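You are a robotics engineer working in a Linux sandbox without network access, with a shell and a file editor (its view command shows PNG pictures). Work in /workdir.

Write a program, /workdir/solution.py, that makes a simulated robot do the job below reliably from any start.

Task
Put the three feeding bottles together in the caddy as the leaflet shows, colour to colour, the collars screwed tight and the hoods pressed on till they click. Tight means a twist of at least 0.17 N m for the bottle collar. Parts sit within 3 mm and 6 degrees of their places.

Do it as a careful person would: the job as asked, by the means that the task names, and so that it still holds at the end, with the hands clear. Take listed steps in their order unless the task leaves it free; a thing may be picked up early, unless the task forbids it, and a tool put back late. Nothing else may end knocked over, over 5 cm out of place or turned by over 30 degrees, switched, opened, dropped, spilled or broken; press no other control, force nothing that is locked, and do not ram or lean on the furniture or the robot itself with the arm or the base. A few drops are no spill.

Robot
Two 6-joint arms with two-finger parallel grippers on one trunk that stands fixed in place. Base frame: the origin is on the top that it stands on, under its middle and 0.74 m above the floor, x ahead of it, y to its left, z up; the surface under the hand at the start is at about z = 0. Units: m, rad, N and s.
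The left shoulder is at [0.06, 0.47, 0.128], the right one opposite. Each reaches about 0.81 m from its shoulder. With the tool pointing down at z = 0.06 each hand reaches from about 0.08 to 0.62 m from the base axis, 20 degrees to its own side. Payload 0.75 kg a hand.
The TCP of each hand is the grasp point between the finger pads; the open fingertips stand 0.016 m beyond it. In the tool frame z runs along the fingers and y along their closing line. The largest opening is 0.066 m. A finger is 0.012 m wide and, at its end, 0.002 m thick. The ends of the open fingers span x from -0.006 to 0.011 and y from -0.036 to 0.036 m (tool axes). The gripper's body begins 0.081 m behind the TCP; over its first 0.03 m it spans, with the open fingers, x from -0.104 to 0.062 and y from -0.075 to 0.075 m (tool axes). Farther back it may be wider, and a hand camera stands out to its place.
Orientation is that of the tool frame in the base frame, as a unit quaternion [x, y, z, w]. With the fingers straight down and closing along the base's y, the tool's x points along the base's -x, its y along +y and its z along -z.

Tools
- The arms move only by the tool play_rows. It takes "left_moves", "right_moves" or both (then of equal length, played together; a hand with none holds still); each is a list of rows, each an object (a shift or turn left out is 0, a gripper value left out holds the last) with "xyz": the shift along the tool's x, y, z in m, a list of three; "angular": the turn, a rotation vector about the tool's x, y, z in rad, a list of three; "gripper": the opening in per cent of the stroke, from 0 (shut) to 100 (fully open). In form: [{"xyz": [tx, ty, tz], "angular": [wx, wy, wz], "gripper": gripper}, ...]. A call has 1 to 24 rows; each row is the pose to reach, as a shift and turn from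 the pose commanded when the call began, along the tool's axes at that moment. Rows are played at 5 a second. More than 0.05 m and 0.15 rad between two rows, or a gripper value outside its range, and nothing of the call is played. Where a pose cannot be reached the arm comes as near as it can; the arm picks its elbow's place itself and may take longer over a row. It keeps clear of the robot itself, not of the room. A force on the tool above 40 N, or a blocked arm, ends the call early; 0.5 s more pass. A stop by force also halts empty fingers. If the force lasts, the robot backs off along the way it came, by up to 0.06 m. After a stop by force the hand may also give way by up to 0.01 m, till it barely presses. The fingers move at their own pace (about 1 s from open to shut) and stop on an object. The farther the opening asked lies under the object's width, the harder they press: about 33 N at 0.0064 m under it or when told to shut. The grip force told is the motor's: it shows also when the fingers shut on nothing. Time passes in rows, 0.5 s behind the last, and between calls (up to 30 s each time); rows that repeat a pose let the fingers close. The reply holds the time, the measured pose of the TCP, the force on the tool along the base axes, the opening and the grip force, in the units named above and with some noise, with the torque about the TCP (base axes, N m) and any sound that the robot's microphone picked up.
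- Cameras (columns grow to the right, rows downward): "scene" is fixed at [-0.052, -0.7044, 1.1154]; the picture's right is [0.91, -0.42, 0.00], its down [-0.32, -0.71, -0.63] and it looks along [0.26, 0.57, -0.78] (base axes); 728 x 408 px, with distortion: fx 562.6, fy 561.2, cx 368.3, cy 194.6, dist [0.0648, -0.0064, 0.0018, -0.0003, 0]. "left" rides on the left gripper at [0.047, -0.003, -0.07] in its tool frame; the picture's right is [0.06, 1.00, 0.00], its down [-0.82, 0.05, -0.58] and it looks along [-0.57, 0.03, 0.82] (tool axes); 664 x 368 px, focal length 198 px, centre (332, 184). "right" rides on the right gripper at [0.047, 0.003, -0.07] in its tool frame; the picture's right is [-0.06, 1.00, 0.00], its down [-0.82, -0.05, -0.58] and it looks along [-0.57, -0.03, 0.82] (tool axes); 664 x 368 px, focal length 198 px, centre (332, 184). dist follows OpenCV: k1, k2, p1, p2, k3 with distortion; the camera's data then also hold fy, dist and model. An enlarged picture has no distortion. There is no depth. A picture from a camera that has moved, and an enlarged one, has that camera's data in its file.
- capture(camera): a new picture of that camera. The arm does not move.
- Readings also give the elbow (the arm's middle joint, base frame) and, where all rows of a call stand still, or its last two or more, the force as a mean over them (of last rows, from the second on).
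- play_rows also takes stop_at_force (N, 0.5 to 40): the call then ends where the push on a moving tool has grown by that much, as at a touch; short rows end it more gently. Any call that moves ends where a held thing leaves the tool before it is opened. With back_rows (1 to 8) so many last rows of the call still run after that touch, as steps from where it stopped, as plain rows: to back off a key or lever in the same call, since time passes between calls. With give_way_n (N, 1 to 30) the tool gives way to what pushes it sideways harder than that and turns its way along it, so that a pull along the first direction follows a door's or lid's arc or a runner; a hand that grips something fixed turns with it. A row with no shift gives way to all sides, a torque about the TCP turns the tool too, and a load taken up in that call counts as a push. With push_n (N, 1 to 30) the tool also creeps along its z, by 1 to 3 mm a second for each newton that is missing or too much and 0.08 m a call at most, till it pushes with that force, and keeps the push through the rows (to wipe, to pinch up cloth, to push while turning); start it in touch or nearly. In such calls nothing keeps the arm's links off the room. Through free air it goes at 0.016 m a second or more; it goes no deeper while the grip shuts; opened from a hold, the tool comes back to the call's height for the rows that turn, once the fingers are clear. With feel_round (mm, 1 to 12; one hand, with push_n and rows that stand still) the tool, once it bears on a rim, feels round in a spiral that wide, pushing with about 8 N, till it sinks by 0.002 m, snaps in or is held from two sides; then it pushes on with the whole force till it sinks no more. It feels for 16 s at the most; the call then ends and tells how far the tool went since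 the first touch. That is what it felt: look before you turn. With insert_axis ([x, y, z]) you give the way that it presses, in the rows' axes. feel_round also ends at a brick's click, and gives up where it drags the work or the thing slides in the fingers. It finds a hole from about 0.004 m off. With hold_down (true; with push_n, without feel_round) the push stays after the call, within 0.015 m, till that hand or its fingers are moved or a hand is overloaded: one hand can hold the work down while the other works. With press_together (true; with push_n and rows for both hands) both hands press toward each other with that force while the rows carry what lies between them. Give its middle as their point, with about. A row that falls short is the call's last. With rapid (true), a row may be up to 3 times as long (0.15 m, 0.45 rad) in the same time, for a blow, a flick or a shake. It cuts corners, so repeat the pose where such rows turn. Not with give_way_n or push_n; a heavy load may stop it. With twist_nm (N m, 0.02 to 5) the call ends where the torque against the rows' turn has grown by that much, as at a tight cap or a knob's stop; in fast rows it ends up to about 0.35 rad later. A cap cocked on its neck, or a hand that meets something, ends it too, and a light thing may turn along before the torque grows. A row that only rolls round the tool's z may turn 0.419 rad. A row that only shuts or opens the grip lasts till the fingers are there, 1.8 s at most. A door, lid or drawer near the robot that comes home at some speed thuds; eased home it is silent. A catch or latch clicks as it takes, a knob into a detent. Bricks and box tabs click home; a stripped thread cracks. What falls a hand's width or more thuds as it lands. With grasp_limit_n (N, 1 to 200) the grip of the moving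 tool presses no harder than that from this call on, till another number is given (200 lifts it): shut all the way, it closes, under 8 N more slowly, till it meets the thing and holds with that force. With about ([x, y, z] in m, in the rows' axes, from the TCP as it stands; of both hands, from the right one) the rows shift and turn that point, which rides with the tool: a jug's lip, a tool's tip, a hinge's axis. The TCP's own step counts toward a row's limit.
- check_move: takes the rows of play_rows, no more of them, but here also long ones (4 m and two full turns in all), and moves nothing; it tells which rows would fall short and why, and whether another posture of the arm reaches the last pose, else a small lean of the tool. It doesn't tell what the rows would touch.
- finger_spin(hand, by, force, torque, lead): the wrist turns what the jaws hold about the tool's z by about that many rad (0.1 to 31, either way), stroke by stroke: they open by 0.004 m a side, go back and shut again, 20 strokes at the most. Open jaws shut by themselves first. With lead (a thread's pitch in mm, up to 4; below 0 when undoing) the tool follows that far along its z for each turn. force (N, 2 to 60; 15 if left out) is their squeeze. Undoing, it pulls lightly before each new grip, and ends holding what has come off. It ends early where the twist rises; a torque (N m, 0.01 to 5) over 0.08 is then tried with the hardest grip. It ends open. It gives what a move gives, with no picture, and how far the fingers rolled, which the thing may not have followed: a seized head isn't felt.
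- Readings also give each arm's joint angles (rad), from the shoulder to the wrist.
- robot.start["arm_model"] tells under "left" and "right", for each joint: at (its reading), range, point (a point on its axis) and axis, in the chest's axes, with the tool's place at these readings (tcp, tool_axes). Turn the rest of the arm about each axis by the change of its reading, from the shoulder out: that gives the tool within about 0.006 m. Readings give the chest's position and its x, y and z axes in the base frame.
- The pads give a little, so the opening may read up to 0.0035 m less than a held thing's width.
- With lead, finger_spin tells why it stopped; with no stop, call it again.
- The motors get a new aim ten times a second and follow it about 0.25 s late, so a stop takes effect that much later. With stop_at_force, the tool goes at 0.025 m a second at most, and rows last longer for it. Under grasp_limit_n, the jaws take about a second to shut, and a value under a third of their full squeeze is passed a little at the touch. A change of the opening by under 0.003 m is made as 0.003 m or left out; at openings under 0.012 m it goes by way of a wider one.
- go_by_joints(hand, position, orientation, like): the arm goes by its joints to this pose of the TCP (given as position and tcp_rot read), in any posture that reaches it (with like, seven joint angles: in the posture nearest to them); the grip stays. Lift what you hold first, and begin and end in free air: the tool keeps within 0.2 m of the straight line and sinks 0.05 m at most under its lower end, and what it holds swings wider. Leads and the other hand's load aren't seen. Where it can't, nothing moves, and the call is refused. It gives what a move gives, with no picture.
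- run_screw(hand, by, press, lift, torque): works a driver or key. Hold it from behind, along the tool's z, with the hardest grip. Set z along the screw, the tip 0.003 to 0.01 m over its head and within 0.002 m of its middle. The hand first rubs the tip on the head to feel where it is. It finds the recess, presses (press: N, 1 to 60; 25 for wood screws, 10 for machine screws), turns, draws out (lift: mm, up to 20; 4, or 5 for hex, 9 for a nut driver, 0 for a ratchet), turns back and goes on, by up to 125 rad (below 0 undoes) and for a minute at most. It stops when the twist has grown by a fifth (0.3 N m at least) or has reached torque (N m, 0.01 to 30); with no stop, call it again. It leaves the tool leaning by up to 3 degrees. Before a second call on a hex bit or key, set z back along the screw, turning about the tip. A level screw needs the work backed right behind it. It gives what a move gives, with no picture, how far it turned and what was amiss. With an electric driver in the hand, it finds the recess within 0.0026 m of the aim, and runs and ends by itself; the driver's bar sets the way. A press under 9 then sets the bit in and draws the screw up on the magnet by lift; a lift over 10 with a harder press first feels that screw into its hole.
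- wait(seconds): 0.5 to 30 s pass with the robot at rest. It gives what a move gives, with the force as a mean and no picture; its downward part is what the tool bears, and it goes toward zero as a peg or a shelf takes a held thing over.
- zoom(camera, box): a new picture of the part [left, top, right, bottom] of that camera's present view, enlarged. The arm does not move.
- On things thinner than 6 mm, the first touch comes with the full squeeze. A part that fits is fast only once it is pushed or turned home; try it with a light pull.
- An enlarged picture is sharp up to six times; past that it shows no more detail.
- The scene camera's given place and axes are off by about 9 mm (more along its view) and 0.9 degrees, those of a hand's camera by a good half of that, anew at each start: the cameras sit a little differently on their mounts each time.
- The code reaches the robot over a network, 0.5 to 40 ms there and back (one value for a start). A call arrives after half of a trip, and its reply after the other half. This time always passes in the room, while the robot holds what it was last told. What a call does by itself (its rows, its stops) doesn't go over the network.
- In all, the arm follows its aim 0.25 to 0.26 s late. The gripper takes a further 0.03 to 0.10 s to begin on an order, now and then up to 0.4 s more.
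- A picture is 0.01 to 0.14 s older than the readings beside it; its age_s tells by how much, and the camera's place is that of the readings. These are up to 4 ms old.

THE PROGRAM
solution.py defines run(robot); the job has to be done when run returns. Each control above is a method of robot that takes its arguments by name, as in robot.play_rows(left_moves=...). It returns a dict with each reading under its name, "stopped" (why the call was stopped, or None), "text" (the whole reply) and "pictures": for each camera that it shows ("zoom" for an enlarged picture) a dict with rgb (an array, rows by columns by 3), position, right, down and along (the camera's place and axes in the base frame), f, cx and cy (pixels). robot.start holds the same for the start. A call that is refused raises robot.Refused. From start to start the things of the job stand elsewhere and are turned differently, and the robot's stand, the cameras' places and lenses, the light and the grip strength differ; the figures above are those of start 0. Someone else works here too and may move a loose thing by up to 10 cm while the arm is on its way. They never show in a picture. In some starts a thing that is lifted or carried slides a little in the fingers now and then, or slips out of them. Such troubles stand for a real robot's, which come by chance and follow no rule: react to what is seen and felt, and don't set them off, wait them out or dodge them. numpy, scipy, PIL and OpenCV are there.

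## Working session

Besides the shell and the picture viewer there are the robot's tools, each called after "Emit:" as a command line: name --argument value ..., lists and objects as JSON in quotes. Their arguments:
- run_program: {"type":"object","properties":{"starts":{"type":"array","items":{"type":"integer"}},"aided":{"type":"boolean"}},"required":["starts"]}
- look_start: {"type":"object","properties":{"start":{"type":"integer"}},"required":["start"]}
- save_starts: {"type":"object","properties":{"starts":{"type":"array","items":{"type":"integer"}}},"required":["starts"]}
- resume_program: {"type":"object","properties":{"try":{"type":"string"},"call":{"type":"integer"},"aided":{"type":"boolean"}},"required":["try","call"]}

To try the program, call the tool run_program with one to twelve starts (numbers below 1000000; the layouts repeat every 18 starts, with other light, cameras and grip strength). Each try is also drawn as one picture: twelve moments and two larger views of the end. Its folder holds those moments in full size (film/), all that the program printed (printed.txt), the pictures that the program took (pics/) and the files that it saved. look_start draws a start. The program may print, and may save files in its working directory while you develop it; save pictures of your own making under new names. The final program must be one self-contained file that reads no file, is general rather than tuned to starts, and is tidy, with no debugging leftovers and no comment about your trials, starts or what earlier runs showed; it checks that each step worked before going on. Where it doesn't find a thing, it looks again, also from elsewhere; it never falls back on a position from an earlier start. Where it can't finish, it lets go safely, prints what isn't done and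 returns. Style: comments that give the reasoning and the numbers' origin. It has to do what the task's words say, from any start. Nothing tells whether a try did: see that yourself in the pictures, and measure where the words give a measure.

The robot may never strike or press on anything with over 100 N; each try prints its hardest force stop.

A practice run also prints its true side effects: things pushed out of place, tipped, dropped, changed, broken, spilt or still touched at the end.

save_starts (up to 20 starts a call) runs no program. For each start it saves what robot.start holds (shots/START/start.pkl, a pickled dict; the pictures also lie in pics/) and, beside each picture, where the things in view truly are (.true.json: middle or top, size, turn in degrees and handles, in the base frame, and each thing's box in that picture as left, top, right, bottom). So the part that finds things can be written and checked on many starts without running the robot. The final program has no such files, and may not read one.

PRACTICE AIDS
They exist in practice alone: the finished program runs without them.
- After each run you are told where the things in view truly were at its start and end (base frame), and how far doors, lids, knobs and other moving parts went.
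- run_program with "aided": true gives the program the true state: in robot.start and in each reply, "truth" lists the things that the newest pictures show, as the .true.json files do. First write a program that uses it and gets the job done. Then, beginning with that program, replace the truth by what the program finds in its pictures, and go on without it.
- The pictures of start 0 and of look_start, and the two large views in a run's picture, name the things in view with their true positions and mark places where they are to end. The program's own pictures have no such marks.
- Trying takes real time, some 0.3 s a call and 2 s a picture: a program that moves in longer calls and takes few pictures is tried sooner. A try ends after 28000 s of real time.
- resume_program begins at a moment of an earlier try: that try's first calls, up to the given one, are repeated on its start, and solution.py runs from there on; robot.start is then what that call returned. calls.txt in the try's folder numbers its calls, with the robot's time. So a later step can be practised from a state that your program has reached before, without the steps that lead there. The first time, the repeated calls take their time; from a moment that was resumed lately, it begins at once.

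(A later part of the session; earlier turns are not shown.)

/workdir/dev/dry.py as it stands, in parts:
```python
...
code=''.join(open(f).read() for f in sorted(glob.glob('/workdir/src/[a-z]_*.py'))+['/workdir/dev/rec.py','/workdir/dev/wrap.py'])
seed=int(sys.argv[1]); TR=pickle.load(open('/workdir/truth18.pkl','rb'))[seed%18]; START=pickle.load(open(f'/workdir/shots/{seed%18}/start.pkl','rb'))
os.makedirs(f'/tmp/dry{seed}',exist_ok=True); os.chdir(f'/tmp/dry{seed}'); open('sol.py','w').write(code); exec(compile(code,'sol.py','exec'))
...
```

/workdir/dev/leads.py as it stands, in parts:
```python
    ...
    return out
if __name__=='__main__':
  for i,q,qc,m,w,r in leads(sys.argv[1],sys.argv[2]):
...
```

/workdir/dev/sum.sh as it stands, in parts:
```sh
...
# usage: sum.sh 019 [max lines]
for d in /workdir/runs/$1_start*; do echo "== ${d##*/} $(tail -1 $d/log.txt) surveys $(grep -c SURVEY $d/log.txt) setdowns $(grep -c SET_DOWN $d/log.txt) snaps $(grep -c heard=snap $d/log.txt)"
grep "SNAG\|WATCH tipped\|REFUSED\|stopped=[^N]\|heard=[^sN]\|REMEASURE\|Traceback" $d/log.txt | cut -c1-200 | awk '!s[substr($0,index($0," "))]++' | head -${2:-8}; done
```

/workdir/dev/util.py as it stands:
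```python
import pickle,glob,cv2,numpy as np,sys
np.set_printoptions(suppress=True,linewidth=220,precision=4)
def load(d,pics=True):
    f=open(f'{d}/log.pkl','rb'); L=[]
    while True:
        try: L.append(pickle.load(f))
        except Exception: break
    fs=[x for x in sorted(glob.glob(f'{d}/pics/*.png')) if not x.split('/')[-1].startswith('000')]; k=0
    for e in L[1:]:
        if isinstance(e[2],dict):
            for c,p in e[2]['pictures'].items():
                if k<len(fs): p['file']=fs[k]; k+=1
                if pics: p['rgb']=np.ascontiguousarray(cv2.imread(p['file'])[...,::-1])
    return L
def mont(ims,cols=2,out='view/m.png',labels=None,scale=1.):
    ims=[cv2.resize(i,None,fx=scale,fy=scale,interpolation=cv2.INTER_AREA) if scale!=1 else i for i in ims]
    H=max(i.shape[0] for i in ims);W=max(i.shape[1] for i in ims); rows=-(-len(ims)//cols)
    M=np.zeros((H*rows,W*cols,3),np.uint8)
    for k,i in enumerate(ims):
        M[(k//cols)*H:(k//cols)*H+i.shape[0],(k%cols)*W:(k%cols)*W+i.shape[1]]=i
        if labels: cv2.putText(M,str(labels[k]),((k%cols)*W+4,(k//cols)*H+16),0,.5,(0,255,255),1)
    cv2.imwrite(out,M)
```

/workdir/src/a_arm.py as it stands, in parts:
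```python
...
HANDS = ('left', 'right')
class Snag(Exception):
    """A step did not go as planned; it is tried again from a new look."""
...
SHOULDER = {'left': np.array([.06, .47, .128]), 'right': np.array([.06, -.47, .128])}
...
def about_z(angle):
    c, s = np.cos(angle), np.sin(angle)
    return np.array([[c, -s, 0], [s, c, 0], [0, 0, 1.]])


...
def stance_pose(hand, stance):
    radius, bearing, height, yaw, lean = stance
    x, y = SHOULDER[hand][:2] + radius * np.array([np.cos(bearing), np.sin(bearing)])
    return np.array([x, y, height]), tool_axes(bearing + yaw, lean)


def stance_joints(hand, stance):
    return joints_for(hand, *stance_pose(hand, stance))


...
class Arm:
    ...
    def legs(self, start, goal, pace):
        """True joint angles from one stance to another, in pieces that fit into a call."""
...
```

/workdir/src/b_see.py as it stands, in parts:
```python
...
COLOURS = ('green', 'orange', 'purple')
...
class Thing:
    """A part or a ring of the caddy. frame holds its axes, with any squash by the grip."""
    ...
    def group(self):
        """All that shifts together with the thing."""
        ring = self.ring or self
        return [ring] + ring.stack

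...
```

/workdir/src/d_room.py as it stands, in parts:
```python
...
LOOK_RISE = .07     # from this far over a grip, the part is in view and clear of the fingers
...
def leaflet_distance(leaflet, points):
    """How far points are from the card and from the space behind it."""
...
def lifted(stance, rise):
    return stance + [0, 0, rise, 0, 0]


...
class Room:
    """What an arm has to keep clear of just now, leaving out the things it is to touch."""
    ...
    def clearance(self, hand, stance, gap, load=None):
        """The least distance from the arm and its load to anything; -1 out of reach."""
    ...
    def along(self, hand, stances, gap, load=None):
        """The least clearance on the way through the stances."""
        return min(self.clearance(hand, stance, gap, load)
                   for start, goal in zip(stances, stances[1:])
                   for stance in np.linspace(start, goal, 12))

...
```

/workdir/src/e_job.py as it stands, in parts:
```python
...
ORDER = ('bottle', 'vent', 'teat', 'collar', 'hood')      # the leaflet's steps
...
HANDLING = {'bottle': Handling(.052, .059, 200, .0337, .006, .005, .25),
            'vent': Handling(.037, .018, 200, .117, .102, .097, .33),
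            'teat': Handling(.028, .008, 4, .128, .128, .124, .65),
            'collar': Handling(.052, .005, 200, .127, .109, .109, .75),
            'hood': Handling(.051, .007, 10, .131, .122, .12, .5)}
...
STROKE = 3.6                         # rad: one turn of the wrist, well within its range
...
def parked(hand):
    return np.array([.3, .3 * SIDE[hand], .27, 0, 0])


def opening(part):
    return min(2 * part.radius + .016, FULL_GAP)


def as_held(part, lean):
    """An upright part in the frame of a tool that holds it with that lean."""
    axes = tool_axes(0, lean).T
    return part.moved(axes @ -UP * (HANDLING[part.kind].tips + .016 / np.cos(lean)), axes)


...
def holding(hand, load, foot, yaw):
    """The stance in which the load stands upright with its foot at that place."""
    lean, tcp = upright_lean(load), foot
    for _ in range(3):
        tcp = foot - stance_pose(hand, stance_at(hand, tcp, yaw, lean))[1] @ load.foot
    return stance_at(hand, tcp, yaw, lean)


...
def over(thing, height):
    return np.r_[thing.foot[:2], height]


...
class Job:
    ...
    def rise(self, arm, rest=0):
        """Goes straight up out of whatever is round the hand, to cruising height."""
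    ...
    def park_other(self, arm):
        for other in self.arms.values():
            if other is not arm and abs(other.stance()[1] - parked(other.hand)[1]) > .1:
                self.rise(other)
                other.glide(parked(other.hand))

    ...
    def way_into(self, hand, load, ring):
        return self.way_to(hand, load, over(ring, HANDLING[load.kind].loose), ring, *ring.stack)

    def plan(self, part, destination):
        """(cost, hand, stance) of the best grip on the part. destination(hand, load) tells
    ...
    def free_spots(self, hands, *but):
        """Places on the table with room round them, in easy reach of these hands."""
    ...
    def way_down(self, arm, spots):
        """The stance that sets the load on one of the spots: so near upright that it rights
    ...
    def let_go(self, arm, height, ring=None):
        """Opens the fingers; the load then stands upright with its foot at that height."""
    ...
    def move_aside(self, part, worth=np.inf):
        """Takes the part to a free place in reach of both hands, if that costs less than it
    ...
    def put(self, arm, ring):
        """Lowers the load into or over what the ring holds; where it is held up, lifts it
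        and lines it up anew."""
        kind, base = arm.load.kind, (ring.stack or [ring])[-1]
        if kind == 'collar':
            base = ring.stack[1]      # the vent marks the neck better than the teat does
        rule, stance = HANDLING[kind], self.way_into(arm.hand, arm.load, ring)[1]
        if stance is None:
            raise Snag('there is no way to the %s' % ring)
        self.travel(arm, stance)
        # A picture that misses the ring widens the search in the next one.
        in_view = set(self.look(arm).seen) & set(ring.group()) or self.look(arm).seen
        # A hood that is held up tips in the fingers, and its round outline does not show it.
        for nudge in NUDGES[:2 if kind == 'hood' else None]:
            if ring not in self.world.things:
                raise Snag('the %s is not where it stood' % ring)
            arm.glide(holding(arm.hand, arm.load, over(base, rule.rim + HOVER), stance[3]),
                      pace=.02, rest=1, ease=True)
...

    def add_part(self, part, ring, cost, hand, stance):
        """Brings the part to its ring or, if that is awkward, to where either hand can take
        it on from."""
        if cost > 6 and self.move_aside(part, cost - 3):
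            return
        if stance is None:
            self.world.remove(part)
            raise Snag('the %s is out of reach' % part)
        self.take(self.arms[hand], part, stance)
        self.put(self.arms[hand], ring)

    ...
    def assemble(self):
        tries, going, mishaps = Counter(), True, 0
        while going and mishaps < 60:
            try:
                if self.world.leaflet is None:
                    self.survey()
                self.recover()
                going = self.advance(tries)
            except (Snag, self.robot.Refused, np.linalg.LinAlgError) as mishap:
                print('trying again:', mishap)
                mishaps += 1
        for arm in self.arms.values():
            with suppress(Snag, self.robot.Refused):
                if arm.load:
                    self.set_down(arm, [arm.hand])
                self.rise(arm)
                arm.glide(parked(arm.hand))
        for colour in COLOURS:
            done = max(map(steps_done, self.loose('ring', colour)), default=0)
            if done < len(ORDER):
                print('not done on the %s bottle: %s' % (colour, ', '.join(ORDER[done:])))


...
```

```bash
cd /workdir; python - <<'E'
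p='src/e_job.py'; s=open(p).read()
old=s[s.index("    def add_part("):s.index("        if stance is None:\n            self.world.remove(part)\n            raise Snag('the %s is out of reach'")]
new='''    def add_part(self, part, ring, cost, hand, stance):
        """Brings the part to its ring or, if that is awkward, to where either hand can take
        it on from more easily."""
        if cost > 6:
            moved = part.moved(self.free_spots(HANDS, part)[0])
            onward = self.plan(moved, partial(self.way_into, ring=ring))[0]
            if onward < cost and self.move_aside(part, cost - onward - 3):
                return
'''
s=s.replace(old,new); open(p,'w').write(s)
E
cat > dev/plansim.py <<'E'
# Planner-only Monte Carlo on random layouts like the known ones.
exec(open('/workdir/dev/vt.py').read())
import collections,io,contextlib
T=pickle.load(open('/workdir/truth18.pkl','rb')); T=[T[i] for i in range(18)]
POOL={k:np.array([t['centre'][:2] for L in T for t in L if t['name'].split()[-1]==k]) for k in ORDER}
def layout(rng):
    c=[t for t in T[rng.integers(18)] if 'caddy' in t['name']][0]
    leaf=np.array([rng.uniform(.60,.64),rng.uniform(-.03,.17),rng.uniform(-.05,.05),.36])
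    while 1:
        a=np.radians(c['yaw']+rng.normal()*6); m=np.r_[np.array(c['centre'][:2])+rng.normal(size=2)*.02,0]; u=np.array([np.cos(a),np.sin(a),0])
        th=[Thing('ring',COLOURS[i+1],m+i*.095*u) for i in(-1,0,1)]
        if all(np.linalg.norm(t.foot)>.115 and min(np.linalg.norm((t.foot-s)[:2]) for s in SHOULDER.values())<.555 for t in th): break
    for k in ORDER:
        for col in COLOURS:
            while 1:
                t=Thing(k,'blue' if k=='vent' else 'orange' if k=='teat' else col,np.r_[POOL[k][rng.integers(len(POOL[k]))]+rng.normal(size=2)*.035,0])
                loc=(t.foot-m)@about_z(a); r=min(np.linalg.norm((t.foot-s)[:2]) for s in SHOULDER.values())
                if (np.hypot(*np.maximum(np.abs(loc[:2])-[.145,.047],0))-t.radius>.026 and .14<r<(.68 if k=='hood' else .63) and np.linalg.norm(t.foot)>.11 and leaflet_distance(leaf,t.foot[None])[0]>.05
                    and all(np.linalg.norm(t.foot-o.foot)-t.radius-o.radius>.024 for o in th[3:])): break
            th.append(t)
    return th,leaf
class A(Arm):
    def __init__(s,h): s.hand=h; s.load=s.sighting=None; s.shunned=[]; s.st=parked(h); s.gap=.066
    def stance(s): return s.st.copy()
    def pose(s): return stance_pose(s.hand,s.st)
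    def note(s,r): s.gap=.05
    def glide(s,*goals,**k):
        for g in goals:
            s.legs(s.st,g,.03)
            if s.watch:
                R=Room(s.J.world); c=R.along(s.hand,[s.st,g],.066,s.load); s.J.worst=min(s.J.worst,(c if c>-1 else 1,s.watch))
            s.st=g.copy()
    def grip(s,*a): pass
class W(World):
    def __init__(s,arms): s.arms=arms; s.things=[]
    def add(s,t,sp): s.things.append(t)
    def remove(s,t): s.things.remove(t); s.lost.append(t)
class J(Job):
    def __init__(s,seed):
        s.rng=np.random.default_rng(seed); s.arms={h:A(h) for h in HANDS}; s.world=W(s.arms); s.world.things,s.world.leaflet=layout(s.rng); s.world.lost=[]; s.n=collections.Counter(); s.worst=(1,''); s.robot=type('R',(),dict(Refused=KeyError,wait=lambda **k:None)); s.tight=1; s.q2=9
        for a in s.arms.values(): a.J=s; a.watch=None
    def look(s,*a): pass
    def survey(s): s.n['survey']+=1; s.world.things+=s.world.lost; s.world.lost=[]
    def travel(s,arm,goal,gap=None):
        s.park_other(arm); s.rise(arm); arm.watch='travel'; Job.travel(s,arm,goal); arm.watch=None
    def take(s,arm,part,stance):
        s.travel(arm,stance); arm.glide(lifted(stance,LOOK_RISE),stance); s.tight=min(s.tight,Room(s.world,part).along(arm.hand,[stance,lifted(stance,LOOK_RISE)],opening(part)))
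        s.world.things.remove(part); l=as_held(part,stance[4]+s.rng.normal()*.012); l.foot+=s.rng.normal(size=3)*[.002,.0007,.001]; arm.load=l; s.n['lean%.2f'%stance[4]]+=1
    def put(s,arm,ring):
        st=s.way_into(arm.hand,arm.load,ring)[1]
        if st is None: raise Snag('no way to ring with %s'%arm.load.kind)
        s.travel(arm,st); arm.glide(st); s.q2=min(s.q2,stance_joints(arm.hand,lifted(st,.02))[2]); k=arm.load.kind; s.let_go(arm,HANDLING[k].seat,ring); ring.stack[-1].fast=k!='collar'; s.rise(arm)
    def secure(s,ring):
        arm=min(s.arms.values(), key=lambda a: np.linalg.norm(SHOULDER[a.hand] - ring.foot)); part=ring.stack[-1]
        st=holding(arm.hand,as_held(part,0),over(part,.122),STROKE/2); s.travel(arm,st); arm.glide(st); R=Room(s.world,*ring.group())
        s.worst=min(s.worst,(min(c if c>-1 else 1 for y in np.linspace(-1.8,1.8,9) for c in [R.clearance(arm.hand,np.r_[st[:3],y,0],.066)]),'screw')); part.fast=True; s.rise(arm)
    def set_down(s,arm,hands):
        s.rise(arm); st=s.way_down(arm,s.free_spots(hands)); s.travel(arm,st); arm.glide(st); s.let_go(arm,0); s.n['setdown']+=1
if __name__=='__main__':
  tot=collections.Counter()
  for seed in range(int(sys.argv[1]),int(sys.argv[2])):
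    j=J(seed); o=io.StringIO()
    with contextlib.redirect_stdout(o): j.assemble()
    msg=collections.Counter(o.getvalue().splitlines()); tot+=j.n; tot['runs']+=1; tot['fail']+=any('not done' in m for m in msg)
    if msg or j.n['setdown']>4 or j.worst[0]<.003 or j.tight<.002: print(seed,'setdowns',j.n['setdown'],'worst %.3f %s'%j.worst,'tight %.3f'%j.tight,dict(msg),flush=True)
  print(sorted(tot.items()))
E
(timeout 500 python dev/plansim.py 0 25 > /tmp/p1.log 2>&1 &); timeout 500 python dev/plansim.py 25 50; sleep 10; cat /tmp/p1.log
```

```text
25 setdowns 5 worst 0.022 travel tight 0.020 {}
26 setdowns 3 worst 0.017 travel tight 0.014 {'trying again: no way to ring with hood': 1}
36 setdowns 2 worst 0.022 screw tight 0.015 {'trying again: no way to ring with bottle': 2}
38 setdowns 5 worst 0.022 travel tight 0.012 {'trying again: no way to ring with teat': 1}
[('fail', 0), ('lean0.12', 9), ('lean0.25', 336), ('lean0.37', 40), ('lean0.50', 28), ('lean0.60', 12), ('runs', 25), ('setdown', 50)]
0 setdowns 3 worst 0.022 travel tight 0.015 {'trying again: no way to ring with collar': 1}
3 setdowns 1 worst 0.022 screw tight 0.015 {'trying again: no way to ring with bottle': 1}
4 setdowns 0 worst -0.016 screw tight 0.014 {}
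10 setdowns 0 worst -0.013 screw tight 0.014 {}
15 setdowns 4 worst 0.022 screw tight 0.015 {'trying again: no way to ring with teat': 2, 'trying again: no way to ring with hood': 2}
17 setdowns 0 worst -0.014 screw tight 0.014 {}
18 setdowns 2 worst 0.022 screw tight 0.015 {'trying again: no way to ring with collar': 2}
21 setdowns 0 worst -0.031 screw tight 0.017 {}
22 setdowns 0 worst -0.028 screw tight 0.016 {}
[('fail', 0), ('lean0.00', 4), ('lean0.12', 14), ('lean0.25', 316), ('lean0.37', 36), ('lean0.50', 29), ('lean0.60', 11), ('runs', 25), ('setdown', 35)]
```

```bash
cd /workdir && ls && wc -l src/*.py && cat dev/mk.sh && cat src/a_arm.py
```

```text
__pycache__
dev
pics
runs
shots
solution.py
src
src_v1
src_v2
start0
truth18.pkl
view
  278 src/a_arm.py
  348 src/b_see.py
  286 src/c_world.py
  158 src/d_room.py
  621 src/e_job.py
 1691 total
#!/bin/bash
cd /workdir; cat src/[a-z]_*.py dev/rec.py dev/wrap.py "$@" > solution.py; python -m py_compile solution.py && wc -l src/[a-z]_*.py | tail -1
from collections import Counter, namedtuple
from contextlib import suppress
from functools import partial
from itertools import product

import cv2
import numpy as np
from scipy.spatial.transform import Rotation

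UP = np.array([0., 0., 1.])
HANDS = ('left', 'right')


class Snag(Exception):
    """A step did not go as planned; it is tried again from a new look."""


class Missed(Snag):
    """The fingers have shut, and the part is not between them."""


# ---------------------------------------------------------------------------------------
# Arm geometry. Lengths are from the robot's arm model. Joints are listed from the
# shoulder out, without the fixed third one, and mirrored so that both arms count alike.
# ---------------------------------------------------------------------------------------
SHOULDER = {'left': np.array([.06, .47, .128]), 'right': np.array([.06, -.47, .128])}
MIRROR = {'left': np.array([-1, 1, 1, -1, 1, -1]), 'right': np.ones(6)}
UPPER_ARM, FOREARM, TOOL, ELBOW_KINK = .3059, .3, .1997, .1961
FULL_GAP = .066


def about_z(angle):
    c, s = np.cos(angle), np.sin(angle)
    return np.array([[c, -s, 0], [s, c, 0], [0, 0, 1.]])


def about_y(angle):
    c, s = np.cos(angle), np.sin(angle)
    return np.array([[c, 0, s], [0, 1., 0], [-s, 0, c]])


def turned(vector):
    return Rotation.from_rotvec(vector).as_matrix()


def chain(hand, q):
    """The TCP, the tool's axes, and each joint's axis and a point on that axis."""
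    base = about_z(q[0])
    forearm = base @ about_y(q[1] + q[2])
    rolled = forearm @ about_z(q[3])
    axes = rolled @ about_y(q[4]) @ about_z(q[5])
    shoulder = SHOULDER[hand]
    elbow = shoulder + UPPER_ARM * (base @ about_y(q[1] + ELBOW_KINK))[:, 2]
    wrist = elbow + FOREARM * forearm[:, 2]
    hinges = np.array([UP, base[:, 1], base[:, 1], forearm[:, 2], rolled[:, 1], axes[:, 2]])
    pivots = np.array([shoulder, shoulder, elbow, wrist, wrist, wrist])
    return wrist + TOOL * axes[:, 2], axes, hinges, pivots


def joints_for(hand, tcp, axes):
    """The elbow-up joint angles for a pose of the tool; None beyond the arm's length."""
    wrist = tcp - TOOL * axes[:, 2] - SHOULDER[hand]
    cosine = (wrist @ wrist - UPPER_ARM ** 2 - FOREARM ** 2) / (2 * UPPER_ARM * FOREARM)
    if abs(cosine) > 1:
        return None
    bearing, bend = np.arctan2(wrist[1], wrist[0]), np.arccos(cosine)
    pitch = (np.arctan2(np.hypot(*wrist[:2]), wrist[2])
             - np.arctan2(FOREARM * np.sin(bend), UPPER_ARM + FOREARM * cosine))
    rest = (about_z(bearing) @ about_y(pitch + bend)).T @ axes
    roll = np.arctan2(rest[1, 2] * rest[0, 2], rest[0, 2] ** 2 + 1e-9)
    nod = np.arctan2(rest[0, 2] * np.cos(roll) + rest[1, 2] * np.sin(roll), rest[2, 2])
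    rest = (about_z(roll) @ about_y(nod)).T @ rest
    return np.array([bearing, pitch - ELBOW_KINK, bend + ELBOW_KINK, roll, nod,
                     np.arctan2(rest[1, 0], rest[0, 0])])


# A stance is [radius, bearing, height, yaw, lean]: the TCP in polar terms about the
# shoulder, the tool's heading against that bearing, and how far the fingers lean from the
# vertical along that heading. The closing line is always level, as upright parts need.
def tool_axes(heading, lean):
    return about_z(heading) @ about_y(np.pi - lean)


def stance_at(hand, point, yaw, lean):
    dx, dy = point[:2] - SHOULDER[hand][:2]
    return np.array([np.hypot(dx, dy), np.arctan2(dy, dx), point[2], yaw, lean])


def stance_pose(hand, stance):
    radius, bearing, height, yaw, lean = stance
    x, y = SHOULDER[hand][:2] + radius * np.array([np.cos(bearing), np.sin(bearing)])
    return np.array([x, y, height]), tool_axes(bearing + yaw, lean)


def stance_joints(hand, stance):
    return joints_for(hand, *stance_pose(hand, stance))


def friction_band(q):
    """Middle and half-width (rad) of the lead, command less reading, within which each
    joint sticks. Fitted to the resting errors of slow moves; it grows with the lever."""
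    tool = TOOL * (np.sin(q[1] + q[2]) * np.cos(q[4])
                   + np.cos(q[1] + q[2]) * np.sin(q[4]) * np.cos(q[3]))
    lever = (UPPER_ARM * np.sin(q[1] + ELBOW_KINK) + FOREARM * np.sin(q[1] + q[2])
             + .3 * tool - .3)
    middle = np.array([0, -13.2 - 64 * lever, -6, 0, -1.5 - 20 * tool, 0])
    width = np.array([2.5, 13.7 + 31 * lever, 7, 2.7, 3.8, 3])
    return middle / 1000, width / 1000


# N m per rad, from how far the joints give under a known push.
STIFFNESS = np.array([150., 350., 350., 30., 80., 20.])


class Arm:
    """Moves one arm in true coordinates, making up for its offsets and its friction."""

    def __init__(self, robot, hand):
        self.robot, self.hand = robot, hand
        self.offsets = np.zeros(6)    # true joint angles less the read ones
        self.command = None           # rows count from this pose
        self.load = None              # the thing between the fingers, in the tool's frame
        self.sighting = None          # how the hand's camera last saw it
        self.heard = ''               # the sounds since this was last cleared
        self.shunned = []             # joint angles that the robot would not go to
        self.note(robot.start)

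    def note(self, reply):
        angles = np.delete(reply[self.hand + '_joint angles'], 2)
        self.reading = angles * MIRROR[self.hand]
        self.gap = reply[self.hand + '_finger_gap']
        self.moment = np.array(reply[self.hand + '_moment'])
        self.heard += str(reply.get('heard') or '')

    def pose(self):
        return chain(self.hand, self.reading + self.offsets)[:2]

    def carried(self):
        return self.load.out_of(*self.pose())

    def stance(self):
        tcp, axes = self.pose()
        stance = stance_at(self.hand, tcp, 0, 0)
        level = about_z(stance[1]).T @ axes
        stance[3] = np.arctan2(-level[0, 1], level[1, 1])
        fingers = about_z(stance[3]).T @ level[:, 2]
        stance[4] = np.arctan2(fingers[0], -fingers[2])
        return stance

    def anchor(self):
        """Commands the arm to where it is, so that the commanded pose is known again."""
        self.command = chain(self.hand, self.reading + friction_band(self.reading)[0])[:2]
        like = np.insert(self.reading * MIRROR[self.hand], 2, 0)
        try:
            self.note(self.robot.go_by_joints(
                hand=self.hand, position=self.command[0].tolist(), like=like.tolist(),
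                orientation=Rotation.from_matrix(self.command[1]).as_quat().tolist()))
        except self.robot.Refused:
            self.note(self.robot.wait(seconds=.5))

    def row_to(self, tcp, tool):
        origin, axes = self.command
        return {'xyz': ((tcp - origin) @ axes).tolist(),
                'angular': Rotation.from_matrix(axes.T @ tool).as_rotvec().tolist()}

    def send(self, rows, pose, **options):
        """Plays rows that end at that commanded pose."""
        reply = self.robot.play_rows(**{self.hand + '_moves': rows}, **options)
        short = 'out of reach' in reply['text']
        self.command = None if short or reply['stopped'] else pose
        self.note(reply)
        if short:
            self.shunned.append(joints_for(self.hand, *pose) + self.offsets)
        if self.command is None:
            raise Snag('the move ended early: %s' % (reply['stopped'] or 'out of reach'))

    def play(self, commands, gap=None):
        """Plays joint commands as rows, with more rows between where a step is too long."""
        last, poses = joints_for(self.hand, *self.command), []
        for q in commands:
            (start, before), (goal, after) = chain(self.hand, last)[:2], chain(self.hand, q)[:2]
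            turn = Rotation.from_matrix(before.T @ after).magnitude()
            count = 1 + int(max(np.linalg.norm(goal - start) / .049, turn / .147))
            poses += [chain(self.hand, step)[:2] for step in np.linspace(last, q, count + 1)[1:]]
            last = q
        while poses:
            rows = []
            for tcp, tool in poses[:24]:
                rows.append(self.row_to(tcp, tool))
                if gap is not None:
                    rows[-1]['gripper'] = 100 * min(gap / FULL_GAP, 1)
                if np.linalg.norm(rows[-1]['angular']) > 2.9:    # past pi it would be ambiguous
                    break
            self.send(rows, (tcp, tool))
            poses = poses[len(rows):]

    def glide(self, *goals, pace=.03, rest=0, ease=False, gap=None):
        """Goes through the stances, easing in and out of each, at about pace metres a row.
        rest adds standing rows, and ease one more that takes the lead off the joints."""
        if self.command is None:
            self.anchor()
        stance, legs = self.stance(), []
        for goal in goals:
            legs += self.legs(stance, goal, pace)
            stance = goal
        commands, last = [], self.reading + self.offsets
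        for leg in legs:
            if len(commands) + len(leg) + rest + ease > 23 and commands:
                self.play(commands, gap)
                commands = []
            for q in leg:
                # Each joint is led by its friction in the way that it has to go.
                way = np.where(np.abs(q - last) > 8e-4 / len(leg), np.sign(q - last), 0)
                commands.append(self.lead(q, way))
                last = q
        self.play(commands + commands[-1:] * rest + [self.lead(last, 0)] * ease, gap)

    def legs(self, start, goal, pace):
        """True joint angles from one stance to another, in pieces that fit into a call."""
        change = goal - start
        way = np.linalg.norm([change[0], change[1] * max(start[0], goal[0]), change[2]])
        turn = np.hypot(change[1] + change[3], change[4])
        # Easing peaks at 1.5 times the mean speed, and a row may turn by 0.15 rad.
        count = int(np.ceil(max(way / pace, turn / .092))) + 1
        if count > 20:
            middle = (start + goal) / 2
            return self.legs(start, middle, pace) + self.legs(middle, goal, pace)
        shares = np.arange(1, count + 1) / count
        leg = [stance_joints(self.hand, start + change * s * s * (3 - 2 * s)) for s in shares]
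        if any(q is None for q in leg):
            raise Snag('the way leads out of reach')
        return [leg]

    def lead(self, q, way, push=0.):
        """The command that brings the joints to the true angles q."""
        middle, width = friction_band(q)
        tcp, _, hinges, pivots = chain(self.hand, q)
        torque = -push * np.cross(hinges, tcp - pivots)[:, 2]
        return q - self.offsets + middle + way * width + torque / STIFFNESS

    def settle(self, goal):
        """Goes to a stance, and takes out what the friction has left of the error."""
        tcp, axes = stance_pose(self.hand, goal)
        for _ in range(3):
            place, turn = self.pose()
            if np.linalg.norm((place - tcp) * [1, 1, .5]) > .0017 or np.ptp(turn - axes) > .1:
                self.glide(goal, pace=.02)

    def inch(self, change):
        """Turns joints by a little, and leaves all of them at ease."""
        q = self.reading + self.offsets
        way = np.where(np.abs(change) > 6e-4, np.sign(change), 0)
        count = 1 + int(np.abs(change).max() / .012)
        rows = [self.lead(q + change * (i + 1) / count, way) for i in range(count)]
        self.play(rows + [rows[-1], self.lead(q + change, 0)])

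    def lean_on(self, stance, push):
        """Builds up a downward push (N) on what holds the tool at that stance."""
        start = joints_for(self.hand, *self.command)
        way = np.array([0, 1, 1, 0, 0, 0]) * (push > 0)
        goal = self.lead(stance_joints(self.hand, stance), way, push)
        self.play(list(np.linspace(start, goal, 5)[1:]) + [goal])

    def roll(self, angle, step=.4, rest=0):
        """Turns the last joint alone; the other commands stay as they are."""
        angles = np.linspace(0, angle, int(np.ceil(abs(angle) / step)) + 1)[1:]
        rows = [{'angular': [0, 0, a]} for a in angles.tolist() + [angle] * rest]
        self.send(rows, (self.command[0], self.command[1] @ about_z(angle)))

    def grip(self, gap, force=200):
        """Opens or shuts the fingers, with the joints at ease so that they can give."""
        if self.command is None:
            self.anchor()
        tcp, tool = chain(self.hand, self.lead(self.reading + self.offsets, 0))[:2]
        row = self.row_to(tcp, tool)
        # Only a row that does nothing but grip lasts till the fingers are there.
        rows = [row] + [dict(row, gripper=100 * min(gap / FULL_GAP, 1))] * 3
        self.send(rows, (tcp, tool), grasp_limit_n=force)
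```

```bash
cd /workdir && cat src/b_see.py
```

```text
# ---------------------------------------------------------------------------------------
# The parts. All are round, so each is told by its profile: (radius, height) in mm from the
# foot up, fitted to its outline in close pictures. Of a clear bottle only the coloured
# band shows well; it is a thin ring, and the glass counts only as hiding what is behind.
# ---------------------------------------------------------------------------------------
PROFILE = {kind: np.array(points) / 1000 for kind, points in {
    'ring': [(32, 4.6), (31.9, 33.7), (27.4, 33.7), (27.3, 4.6)],
    'bottle': [(26.1, 68.7), (26.1, 82.6), (26, 82.6), (26, 68.7)],
    'glass': [(26, 0), (26, 92), (19, 101), (19, 112)],
    'vent': [(11.7, 0), (14.8, 5.2), (14.8, 20.1), (18.5, 20.1), (18.5, 27.2), (10.2, 27.2),
             (10.2, 30.5), (9, 31.3)],
    'teat': [(18.5, 0), (18.5, 3.2), (14, 3.2), (13.8, 10), (12.1, 16.6), (6.6, 22),
             (5.3, 27.7), (6, 32.7), (4.1, 37.4)],
    'collar': [(26, 0), (26, 15.6), (22.1, 15.6), (22.1, 25.8)],
    'hood': [(25.4, 0), (25.1, 15.1), (21.7, 37.5), (13.8, 46.5), (1.9, 48.1)]}.items()}
HOLLOW = ('ring', 'bottle')
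# The tilts (degrees) at which a fallen part can rest: the flats of its profile's hull.
FALLEN = {'ring': (), 'bottle': (90, 180), 'vent': (76, 90, 180), 'teat': (113,),
          'collar': (90, 111, 180), 'hood': (91, 99, 139, 180)}
# Hue ranges in degrees, and the least saturation. The amber teats count as orange.
TINTS = {'orange': (20, 88, .3), 'green': (120, 188, .2), 'blue': (195, 250, .2),
         'purple': (280, 345, .2)}
TINT_NUMBER = {colour: number for number, colour in enumerate(TINTS, 1)}
COLOURS = ('green', 'orange', 'purple')
PLAIN = ('vent', 'teat')      # these are alike for all three bottles
KINDS = {'green': ('ring', 'bottle', 'collar', 'hood'), 'blue': ('vent',),
         'purple': ('ring', 'bottle', 'collar', 'hood'),
         'orange': ('ring', 'bottle', 'collar', 'hood', 'teat')}


def on_the_top(points):
    """Whether points lie over the part of the table that the arms can work on."""
    x, y = points[..., 0], points[..., 1]
    return (x > -.02) & (np.hypot(x - .06, np.abs(y) - .47) < .78) & (np.abs(y) < .76)


class Thing:
    """A part or a ring of the caddy. frame holds its axes, with any squash by the grip."""

    def __init__(self, kind, colour, foot, frame=np.eye(3)):
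        self.kind, self.colour, self.foot, self.frame = kind, colour, np.array(foot), frame
        self.solid = PROFILE['glass' if kind == 'bottle' else kind]
        self.radius, self.height = self.solid.max(0)
        self.size = np.hypot(self.radius, self.height / 2)
        self.upright = frame[2, 2] > .9
        self.trust = 0.       # rises when it is seen, falls when it is missed
        self.stack = []       # of a ring: the parts put into it, from the bottle up
        self.ring = None      # of a part: the ring that it has been put into
        self.fast = False     # of such a part: it is known to be seated, tight or clicked
        self.turn = 0.        # of a collar: how far it has been screwed on

    def __str__(self):
        return self.kind if self.kind in PLAIN else self.colour + ' ' + self.kind

    def group(self):
        """All that shifts together with the thing."""
        ring = self.ring or self
        return [ring] + ring.stack

    def moved(self, foot, frame=None):
        return Thing(self.kind, self.colour, foot, self.frame if frame is None else frame)

    def within(self, origin, axes):
        """The thing as told in another frame; out_of leads back."""
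        return self.moved((self.foot - origin) @ axes, axes.T @ self.frame)

    def out_of(self, origin, axes):
        return self.moved(origin + axes @ self.foot, axes @ self.frame)

    def middle(self):
        return self.foot + self.frame[:, 2] * PROFILE[self.kind][:, 1].mean()

    def lowest(self):
        return self.foot[2] + (self.solid @ [-np.hypot(*self.frame[2, :2]), self.frame[2, 2]]).min()

    def posts(self):
        """x, y, radius and top of upright posts that together hold the thing."""
        if self.upright:
            return [(*self.foot[:2], self.radius, self.foot[2] + self.height)]
        spine = self.foot + np.outer(np.linspace(.15, .85, 4) * self.height, self.frame[:, 2])
        return [(x, y, self.radius + .001, z + self.radius) for x, y, z in spine]

    def blocks(self, eye, rays, far=1e3, coloured=False):
        """Which rays, eye + t * ray with t up to far, meet the thing or its coloured part."""
        profile = PROFILE[self.kind] if coloured else self.solid
        inverse = np.linalg.inv(self.frame)
        start, step = inverse @ (eye - self.foot), rays @ inverse.T
        rise = np.where(np.abs(step[:, 2:]) < 1e-9, 1e-9, step[:, 2:])
        walls = np.diff(profile[:, 1]) > 0
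        (r0, z0), (r1, z1) = profile[:-1][walls].T, profile[1:][walls].T
        t0, t1 = (z0 - start[2]) / rise, (z1 - start[2]) / rise
        first, last = np.maximum(np.minimum(t0, t1), 0), np.minimum(np.maximum(t0, t1), far)
        # Inside a piece of cone, a t^2 + 2 b t + c is below zero.
        slope = (r1 - r0) / (z1 - z0)
        radius, growth = r0 + slope * (start[2] - z0), slope * rise
        a = (step[:, :2] ** 2).sum(1, keepdims=True) - growth ** 2 + 1e-15
        b = (step[:, :2] @ start[:2])[:, None] - radius * growth
        c = start[:2] @ start[:2] - radius ** 2
        t = np.array([first, last, np.clip(-b / a, first, last)])
        hit = ((last > first) & (((a * t + 2 * b) * t + c).min(0) < 0)).any(1)
        if profile is PROFILE[self.kind] and self.kind in HOLLOW:
            ends = [np.hypot(*(start[:2] + t * step[:, :2]).T) for t in (t0, t1)]
            hit &= np.maximum(*ends) > profile[-1, 0]
        return hit

    def outline(self, eye, pixel):
        """Points where the sight lines from eye graze the thing, about 2.5 pixels (each
        that many metres wide) apart, and the outward normals there."""
        profile, inverse = PROFILE[self.kind], np.linalg.inv(self.frame)
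        x, y, high = inverse @ (eye - self.foot)
        away = max(np.hypot(x, y), 1e-6)
        sides = np.diff(profile, axis=0)
        lengths = np.linalg.norm(sides, axis=1)
        faces = np.vstack([[0, -1], sides[:, ::-1] * [1, -1] / lengths[:, None],
                           [0, -1 if self.kind in HOLLOW else 1]])
        # A rim is on the outline where one of its two faces is seen and the other is not.
        count = int(np.clip(2.5 * self.radius / pixel, 20, 64))
        angles = (np.arange(count) + .5) * 2 * np.pi / count
        before, after = [f[:, :1] * (away * np.cos(angles) - profile[:, :1])
                         + f[:, 1:] * (high - profile[:, 1:]) for f in (faces[:-1], faces[1:])]
        convex = faces[:-1, 0] * faces[1:, 1] > faces[:-1, 1] * faces[1:, 0]
        rims, spots = np.nonzero((before * after < 0) & convex[:, None])
        before, after = before[rims, spots, None], after[rims, spots, None]
        normals = [np.abs(after) * faces[rims] + np.abs(before) * faces[rims + 1]]
        places, angles = [profile[rims]], [angles[spots]]
        # A wall is on the outline along the two lines where it turns out of sight.
        for corner, side, length, face in zip(profile, sides, lengths, faces[1:]):
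            reach = face @ (corner - [0, high])
            if face[0] > .05 and abs(reach) < face[0] * away:
                count = int(np.clip(length * away / np.hypot(away, high) / pixel / 2.5, 1, 12))
                shares = (np.arange(2 * count) // 2 + .5) / count
                places.append(corner + shares[:, None] * side)
                normals.append(np.tile(face, (2 * count, 1)))
                angles.append(np.tile([1, -1], count) * np.arccos(reach / face[0] / away))
        angles = np.concatenate(angles)
        spin = about_z(np.arctan2(y, x))
        points, normals = [
            np.c_[v[:, 0] * np.cos(angles), v[:, 0] * np.sin(angles), v[:, 1]] @ spin.T
            for v in (np.vstack(places), np.vstack(normals))]
        normals = normals @ inverse
        normals /= np.linalg.norm(normals, axis=1, keepdims=True)
        # The band shows from outside only.
        shown = away * np.cos(angles) > (.0259 if self.kind == 'bottle' else -np.inf)
        return (self.foot + points @ self.frame.T)[shown], normals[shown]


class Picture:
    """A picture sorted into tints, with the best known pose of its camera."""

    def __init__(self, shot, eye, axes):
        self.eye, self.axes, self.focal = eye, axes, shot['f']
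        self.centre = np.array([shot['cx'], shot['cy']]) - .5
        image = cv2.GaussianBlur(np.asarray(shot['rgb'], np.float32), (0, 0), .7)
        self.size = np.array(image.shape[1::-1])
        # The table is grey, so it tells the colour cast and the level of light.
        grid = np.mgrid[4:self.size[0]:8, 4:self.size[1]:8].reshape(2, -1).T
        samples = image[grid[:, 1], grid[:, 0]]
        level = samples.mean(1)
        table = (level > .5 * np.percentile(level, 90)) & (np.ptp(samples, axis=1) < .25 * level)
        within = table & on_the_top(self.ground(grid))
        white = np.median(samples[within if within.sum() > 50 else table], axis=0)
        red, green, blue = cv2.split(image * (128 / white).astype(np.float32))
        self.grey = (red + green + blue) / 3
        self.chroma = cv2.merge([red - green, (red + green) / 2 - blue])
        strength, hue = cv2.cartToPolar(*cv2.split(self.chroma), angleInDegrees=True)
        saturation = strength / (self.grey + 15)
        # Toward its outline a glossy part mirrors the table, and keeps only a faint tint.
        self.tint, self.faint = np.zeros((2, *self.grey.shape), np.uint8)
        for colour, (low, high, least) in TINTS.items():
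            hued = (hue > low) & (hue < high)
            self.tint[hued & (saturation > least)] = TINT_NUMBER[colour]
            self.faint[hued & (saturation > .4 * least)] = TINT_NUMBER[colour]
        # Fingers and arms are black; nothing is known of what lies behind them.
        self.dark = (self.grey < 58) & (self.tint == 0)

    def project(self, points):
        """Pixels and depths of points."""
        seen = (points - self.eye) @ self.axes
        depth = np.maximum(seen[..., 2], 1e-4)
        return seen[..., :2] / depth[..., None] * self.focal + self.centre, depth

    def rays(self, pixels):
        flat = (np.asarray(pixels) - self.centre) / self.focal
        return flat @ self.axes[:, :2].T + self.axes[:, 2]

    def ground(self, pixels, height=0.):
        """Where the pixels' sight lines come down to that height."""
        rays = self.rays(pixels)
        return self.eye + rays * (height - self.eye[2]) / np.minimum(rays[..., 2:], -1e-3)

    def at(self, layer, pixels):
        """The layer's values at the nearest pixels."""
        u, v = np.moveaxis(np.clip(np.rint(pixels), 0, self.size - 1).astype(int), -1, 0)
        return layer[v, u]

    def holds(self, pixels, margin):
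        return ((pixels > margin) & (pixels < self.size - 1 - margin)).all(-1)

    def trace(self, thing, others):
        """The thing's outline where it should show: points, normals, pixels, the normals in
        the picture, metres per pixel, and the share of the whole outline that this is."""
        depth = self.project(thing.middle())[1]
        points, normals = thing.outline(self.eye, depth / self.focal)
        pixels, depths = self.project(points)
        across = (normals @ self.axes)[:, :2]
        spread = np.linalg.norm(across, axis=1)
        across /= spread[:, None]
        inner, outer = self.rays(pixels - across), self.rays(pixels + 2 * across)
        edge = (thing.blocks(self.eye, inner, coloured=True)
                & ~thing.blocks(self.eye, outer, coloured=True))
        shown = edge & self.holds(pixels, 4) & (depths > .015)
        sight = thing.middle() - self.eye
        for other in others:
            line = other.foot + other.frame[:, 2] * other.height / 2 - self.eye
            along = line @ sight / (sight @ sight)
            if line @ line - along * line @ sight > (other.size + .035 * abs(along)) ** 2:
                continue
            for rays in (inner, outer):
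                shown &= ~other.blocks(self.eye, rays, far=depths[:, None] - .003)
            if other.colour == thing.colour:
                shown &= ~other.blocks(self.eye, outer, coloured=True)
        metres = depths * spread / self.focal
        return (*[v[shown] for v in (points, normals, pixels, across, metres)],
                shown.sum() / max(edge.sum(), 1))

    def slide(self, things, others, window):
        """The shift in the picture, up to window pixels, that lays the outlines best on
        their tints: the tint just inside them and not just outside."""
        stride = 1 + int(window / 14)
        steps = np.arange(-int(window / stride), int(window / stride) + 1) * stride
        shifts = np.stack(np.meshgrid(steps, steps), -1).reshape(-1, 1, 2)
        score = np.zeros(len(shifts))
        for thing in things:
            rest = [other for other in others + things if other is not thing]
            _, _, pixels, across, _, _ = self.trace(thing, rest)
            inside, outside = [self.at(self.faint, pixels + side * across + shifts)
                               == TINT_NUMBER[thing.colour] for side in (-1.2, 2 + stride)]
            score += (inside & ~outside).sum(1)
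        nearness = 1 - .15 * np.linalg.norm(shifts[:, 0], axis=1) / window
        return shifts[np.argmax((score + .01) * nearness), 0]

    def edges(self, colour, pixels, across, reach):
        """How far out from each pixel the tint ends (to a fraction of a pixel), whether
        such an end was found, and whether something black is beside it."""
        steps = np.arange(-reach - 2.5, reach + 2.6, .5)
        lines = (pixels[:, None] + steps[:, None] * across[:, None]).astype(np.float32)
        hue = np.radians(np.mean(TINTS[colour][:2]))
        value = cv2.remap(self.chroma, lines, None, cv2.INTER_LINEAR,
                          borderMode=cv2.BORDER_REPLICATE) @ [np.cos(hue), np.sin(hue)]
        tinted = self.at(self.faint, lines) == TINT_NUMBER[colour]
        drop = value[:, 3:-7] + value[:, 4:-6] - value[:, 6:-4] - value[:, 7:-3]
        ends = (tinted[:, 1:-9] | tinted[:, 3:-7]) & (value[:, 10:] < .6 * value[:, 2:-8])
        score = np.where(ends, drop, 0) * (1 - .3 * np.abs(steps[5:-5]) / reach)
        rows, best = np.arange(len(pixels)), score.argmax(1)
        near = np.clip(best[:, None] + np.arange(-2, 3), 1, drop.shape[1] - 2)
        peak = near[rows, drop[rows[:, None], near].argmax(1)]
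        left, middle, right = [drop[rows, peak + k] for k in (-1, 0, 1)]
        offset = steps[5 + peak] + .25 * np.clip(
            (left - right) / np.minimum(left - 2 * middle + right, -1e-6), -1, 1)
        found = (score[rows, best] > 5) & (middle >= np.maximum(left, right))
        beside = pixels + (np.where(found, offset, 0) + 2.5)[:, None] * across
        return offset, found, self.at(self.dark, beside)

    def fit(self, thing, others, spread, axes=np.eye(3), shift=(0, 0), held=False):
        """A copy of the thing, moved so that its outline lies on the picture's edges.

        spread says how far it may be off along and about the axes, and in its squash along
        the second axis. The copy carries the covariance of that, the share of its outline
        that should show (shown), and the share of this that was found (support)."""
        pixel, depth = self.project(thing.middle())
        change = np.zeros(8)      # the last number is a common bias of the edges, in pixels
        change[:3] = (self.rays(pixel + shift) - self.rays(pixel)) * depth @ axes
        prior = np.diag(1 / np.r_[spread, .25] ** 2)
        for reach in (4, 3, 2, None):
            squash = np.eye(3) + change[6] * np.outer(axes[:, 1], axes[:, 1])
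            copy = thing.moved(thing.foot + axes @ change[:3],
                               turned(axes @ change[3:6]) @ squash @ thing.frame)
            points, normals, pixels, across, metres, share = self.trace(copy, others)
            copy.shown = copy.support = copy.count = 0
            if len(points) < 6:
                return copy
            offset, found, black = self.edges(thing.colour, pixels, across, reach or 2)
            # A held part stands out against the fingers; others are cut off by them.
            clear = ~(black & ~found if held else black)
            found &= clear
            if reach is None or found.sum() < max(5, .35 * clear.sum()):
                break
            arm, normals = (points - copy.foot)[found] @ axes, normals[found] @ axes
            slopes = np.c_[normals, np.cross(arm, normals), arm[:, 1] * normals[:, 1]]
            slopes = np.c_[slopes / metres[found, None], np.ones(len(arm))]
            wanted = offset[found] + .17 + slopes[:, :7] @ change[:7]
            noise = np.hypot(.45, 1.5e-4 / metres[found])
            for scale in (6, 3, 2, 1.5):
                weight = 1 / (noise ** 2 + ((wanted - slopes @ change) / scale) ** 2)
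                covariance = np.linalg.inv(slopes.T * weight @ slopes + prior)
                change = covariance @ (slopes.T @ (weight * wanted))
        copy.shown = share * clear.mean()
        if reach is None:
            copy.count = (found & (np.abs(offset) < .8 + 4e-4 / metres)).sum()
            copy.support, copy.covariance = copy.count / max(clear.sum(), 1), covariance
        return copy

    def drift(self, colour, edge, across, others):
        """How far (pixels) a held part's edges have left the places noted for them. It is no
        drift that a soft part gets wider or narrower between the fingers."""
        plain = np.ones(len(edge), bool)
        for other in others:
            for step in (0, 6) if other.colour == colour else ():
                plain &= ~other.blocks(self.eye, self.rays(edge + step * across))
        if plain.sum() < 15:
            return 0.
        offset, found, _ = self.edges(colour, edge[plain], across[plain], 4)
        if found.mean() < .5:
            return np.inf
        widening = ((edge - edge.mean(0)) * across)[plain, 0][found]
        rest = offset[found] - np.outer(np.arange(-.12, .121, .005), widening)
        return np.percentile(np.abs(rest), 70, axis=1).min()

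    def covers(self, thing, others):
        """Whether the thing's tint is there, 3 mm inside its outline: a test that holds
        where the edges are too faint to be fitted."""
        points, normals = self.trace(thing, others)[:2]
        pixels = self.project(points - .003 * normals)[0]
        tints = self.at(self.faint, pixels)[~self.at(self.dark, pixels)]
        return (tints == TINT_NUMBER[thing.colour]).sum() > .8 * max(len(tints), 8)

    def looks_right(self, thing):
        """Collar and hood look alike from above, but the collar has a dark hole."""
        if thing.kind not in ('collar', 'hood') or not thing.upright:
            return True
        angles = np.arange(12) * np.pi / 6
        circle = np.c_[np.cos(angles), np.sin(angles), np.zeros(12)]
        top = thing.foot + UP * (.024 if thing.kind == 'collar' else .04)
        hole, rim = [np.median(self.at(self.grey, self.project(top + r * circle)[0]))
                     for r in (.005, .0185)]
        return (hole < .8 * rim) == (thing.kind == 'collar')

    def glass_contrast(self, bottle):
        """How plainly the walls of a bottle's lower half show. Its band looks the same
        whichever way it lies, but on the side of the neck there are no such walls."""
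        side = np.cross(bottle.frame[:, 2], bottle.middle() - self.eye)
        spine = bottle.foot + np.outer(np.linspace(0, .05, 11), bottle.frame[:, 2])
        steps = np.outer([-1, 1], np.linspace(.022, .031, 10))[..., None]
        lines = self.project(spine[:, None, None] + steps * side / np.linalg.norm(side))[0]
        shown = (self.holds(lines, 1) & ~self.at(self.dark, lines)).all(-1)
        return np.median(np.ptp(self.at(self.grey, lines), axis=-1)[shown]) if shown.any() else 0.
```

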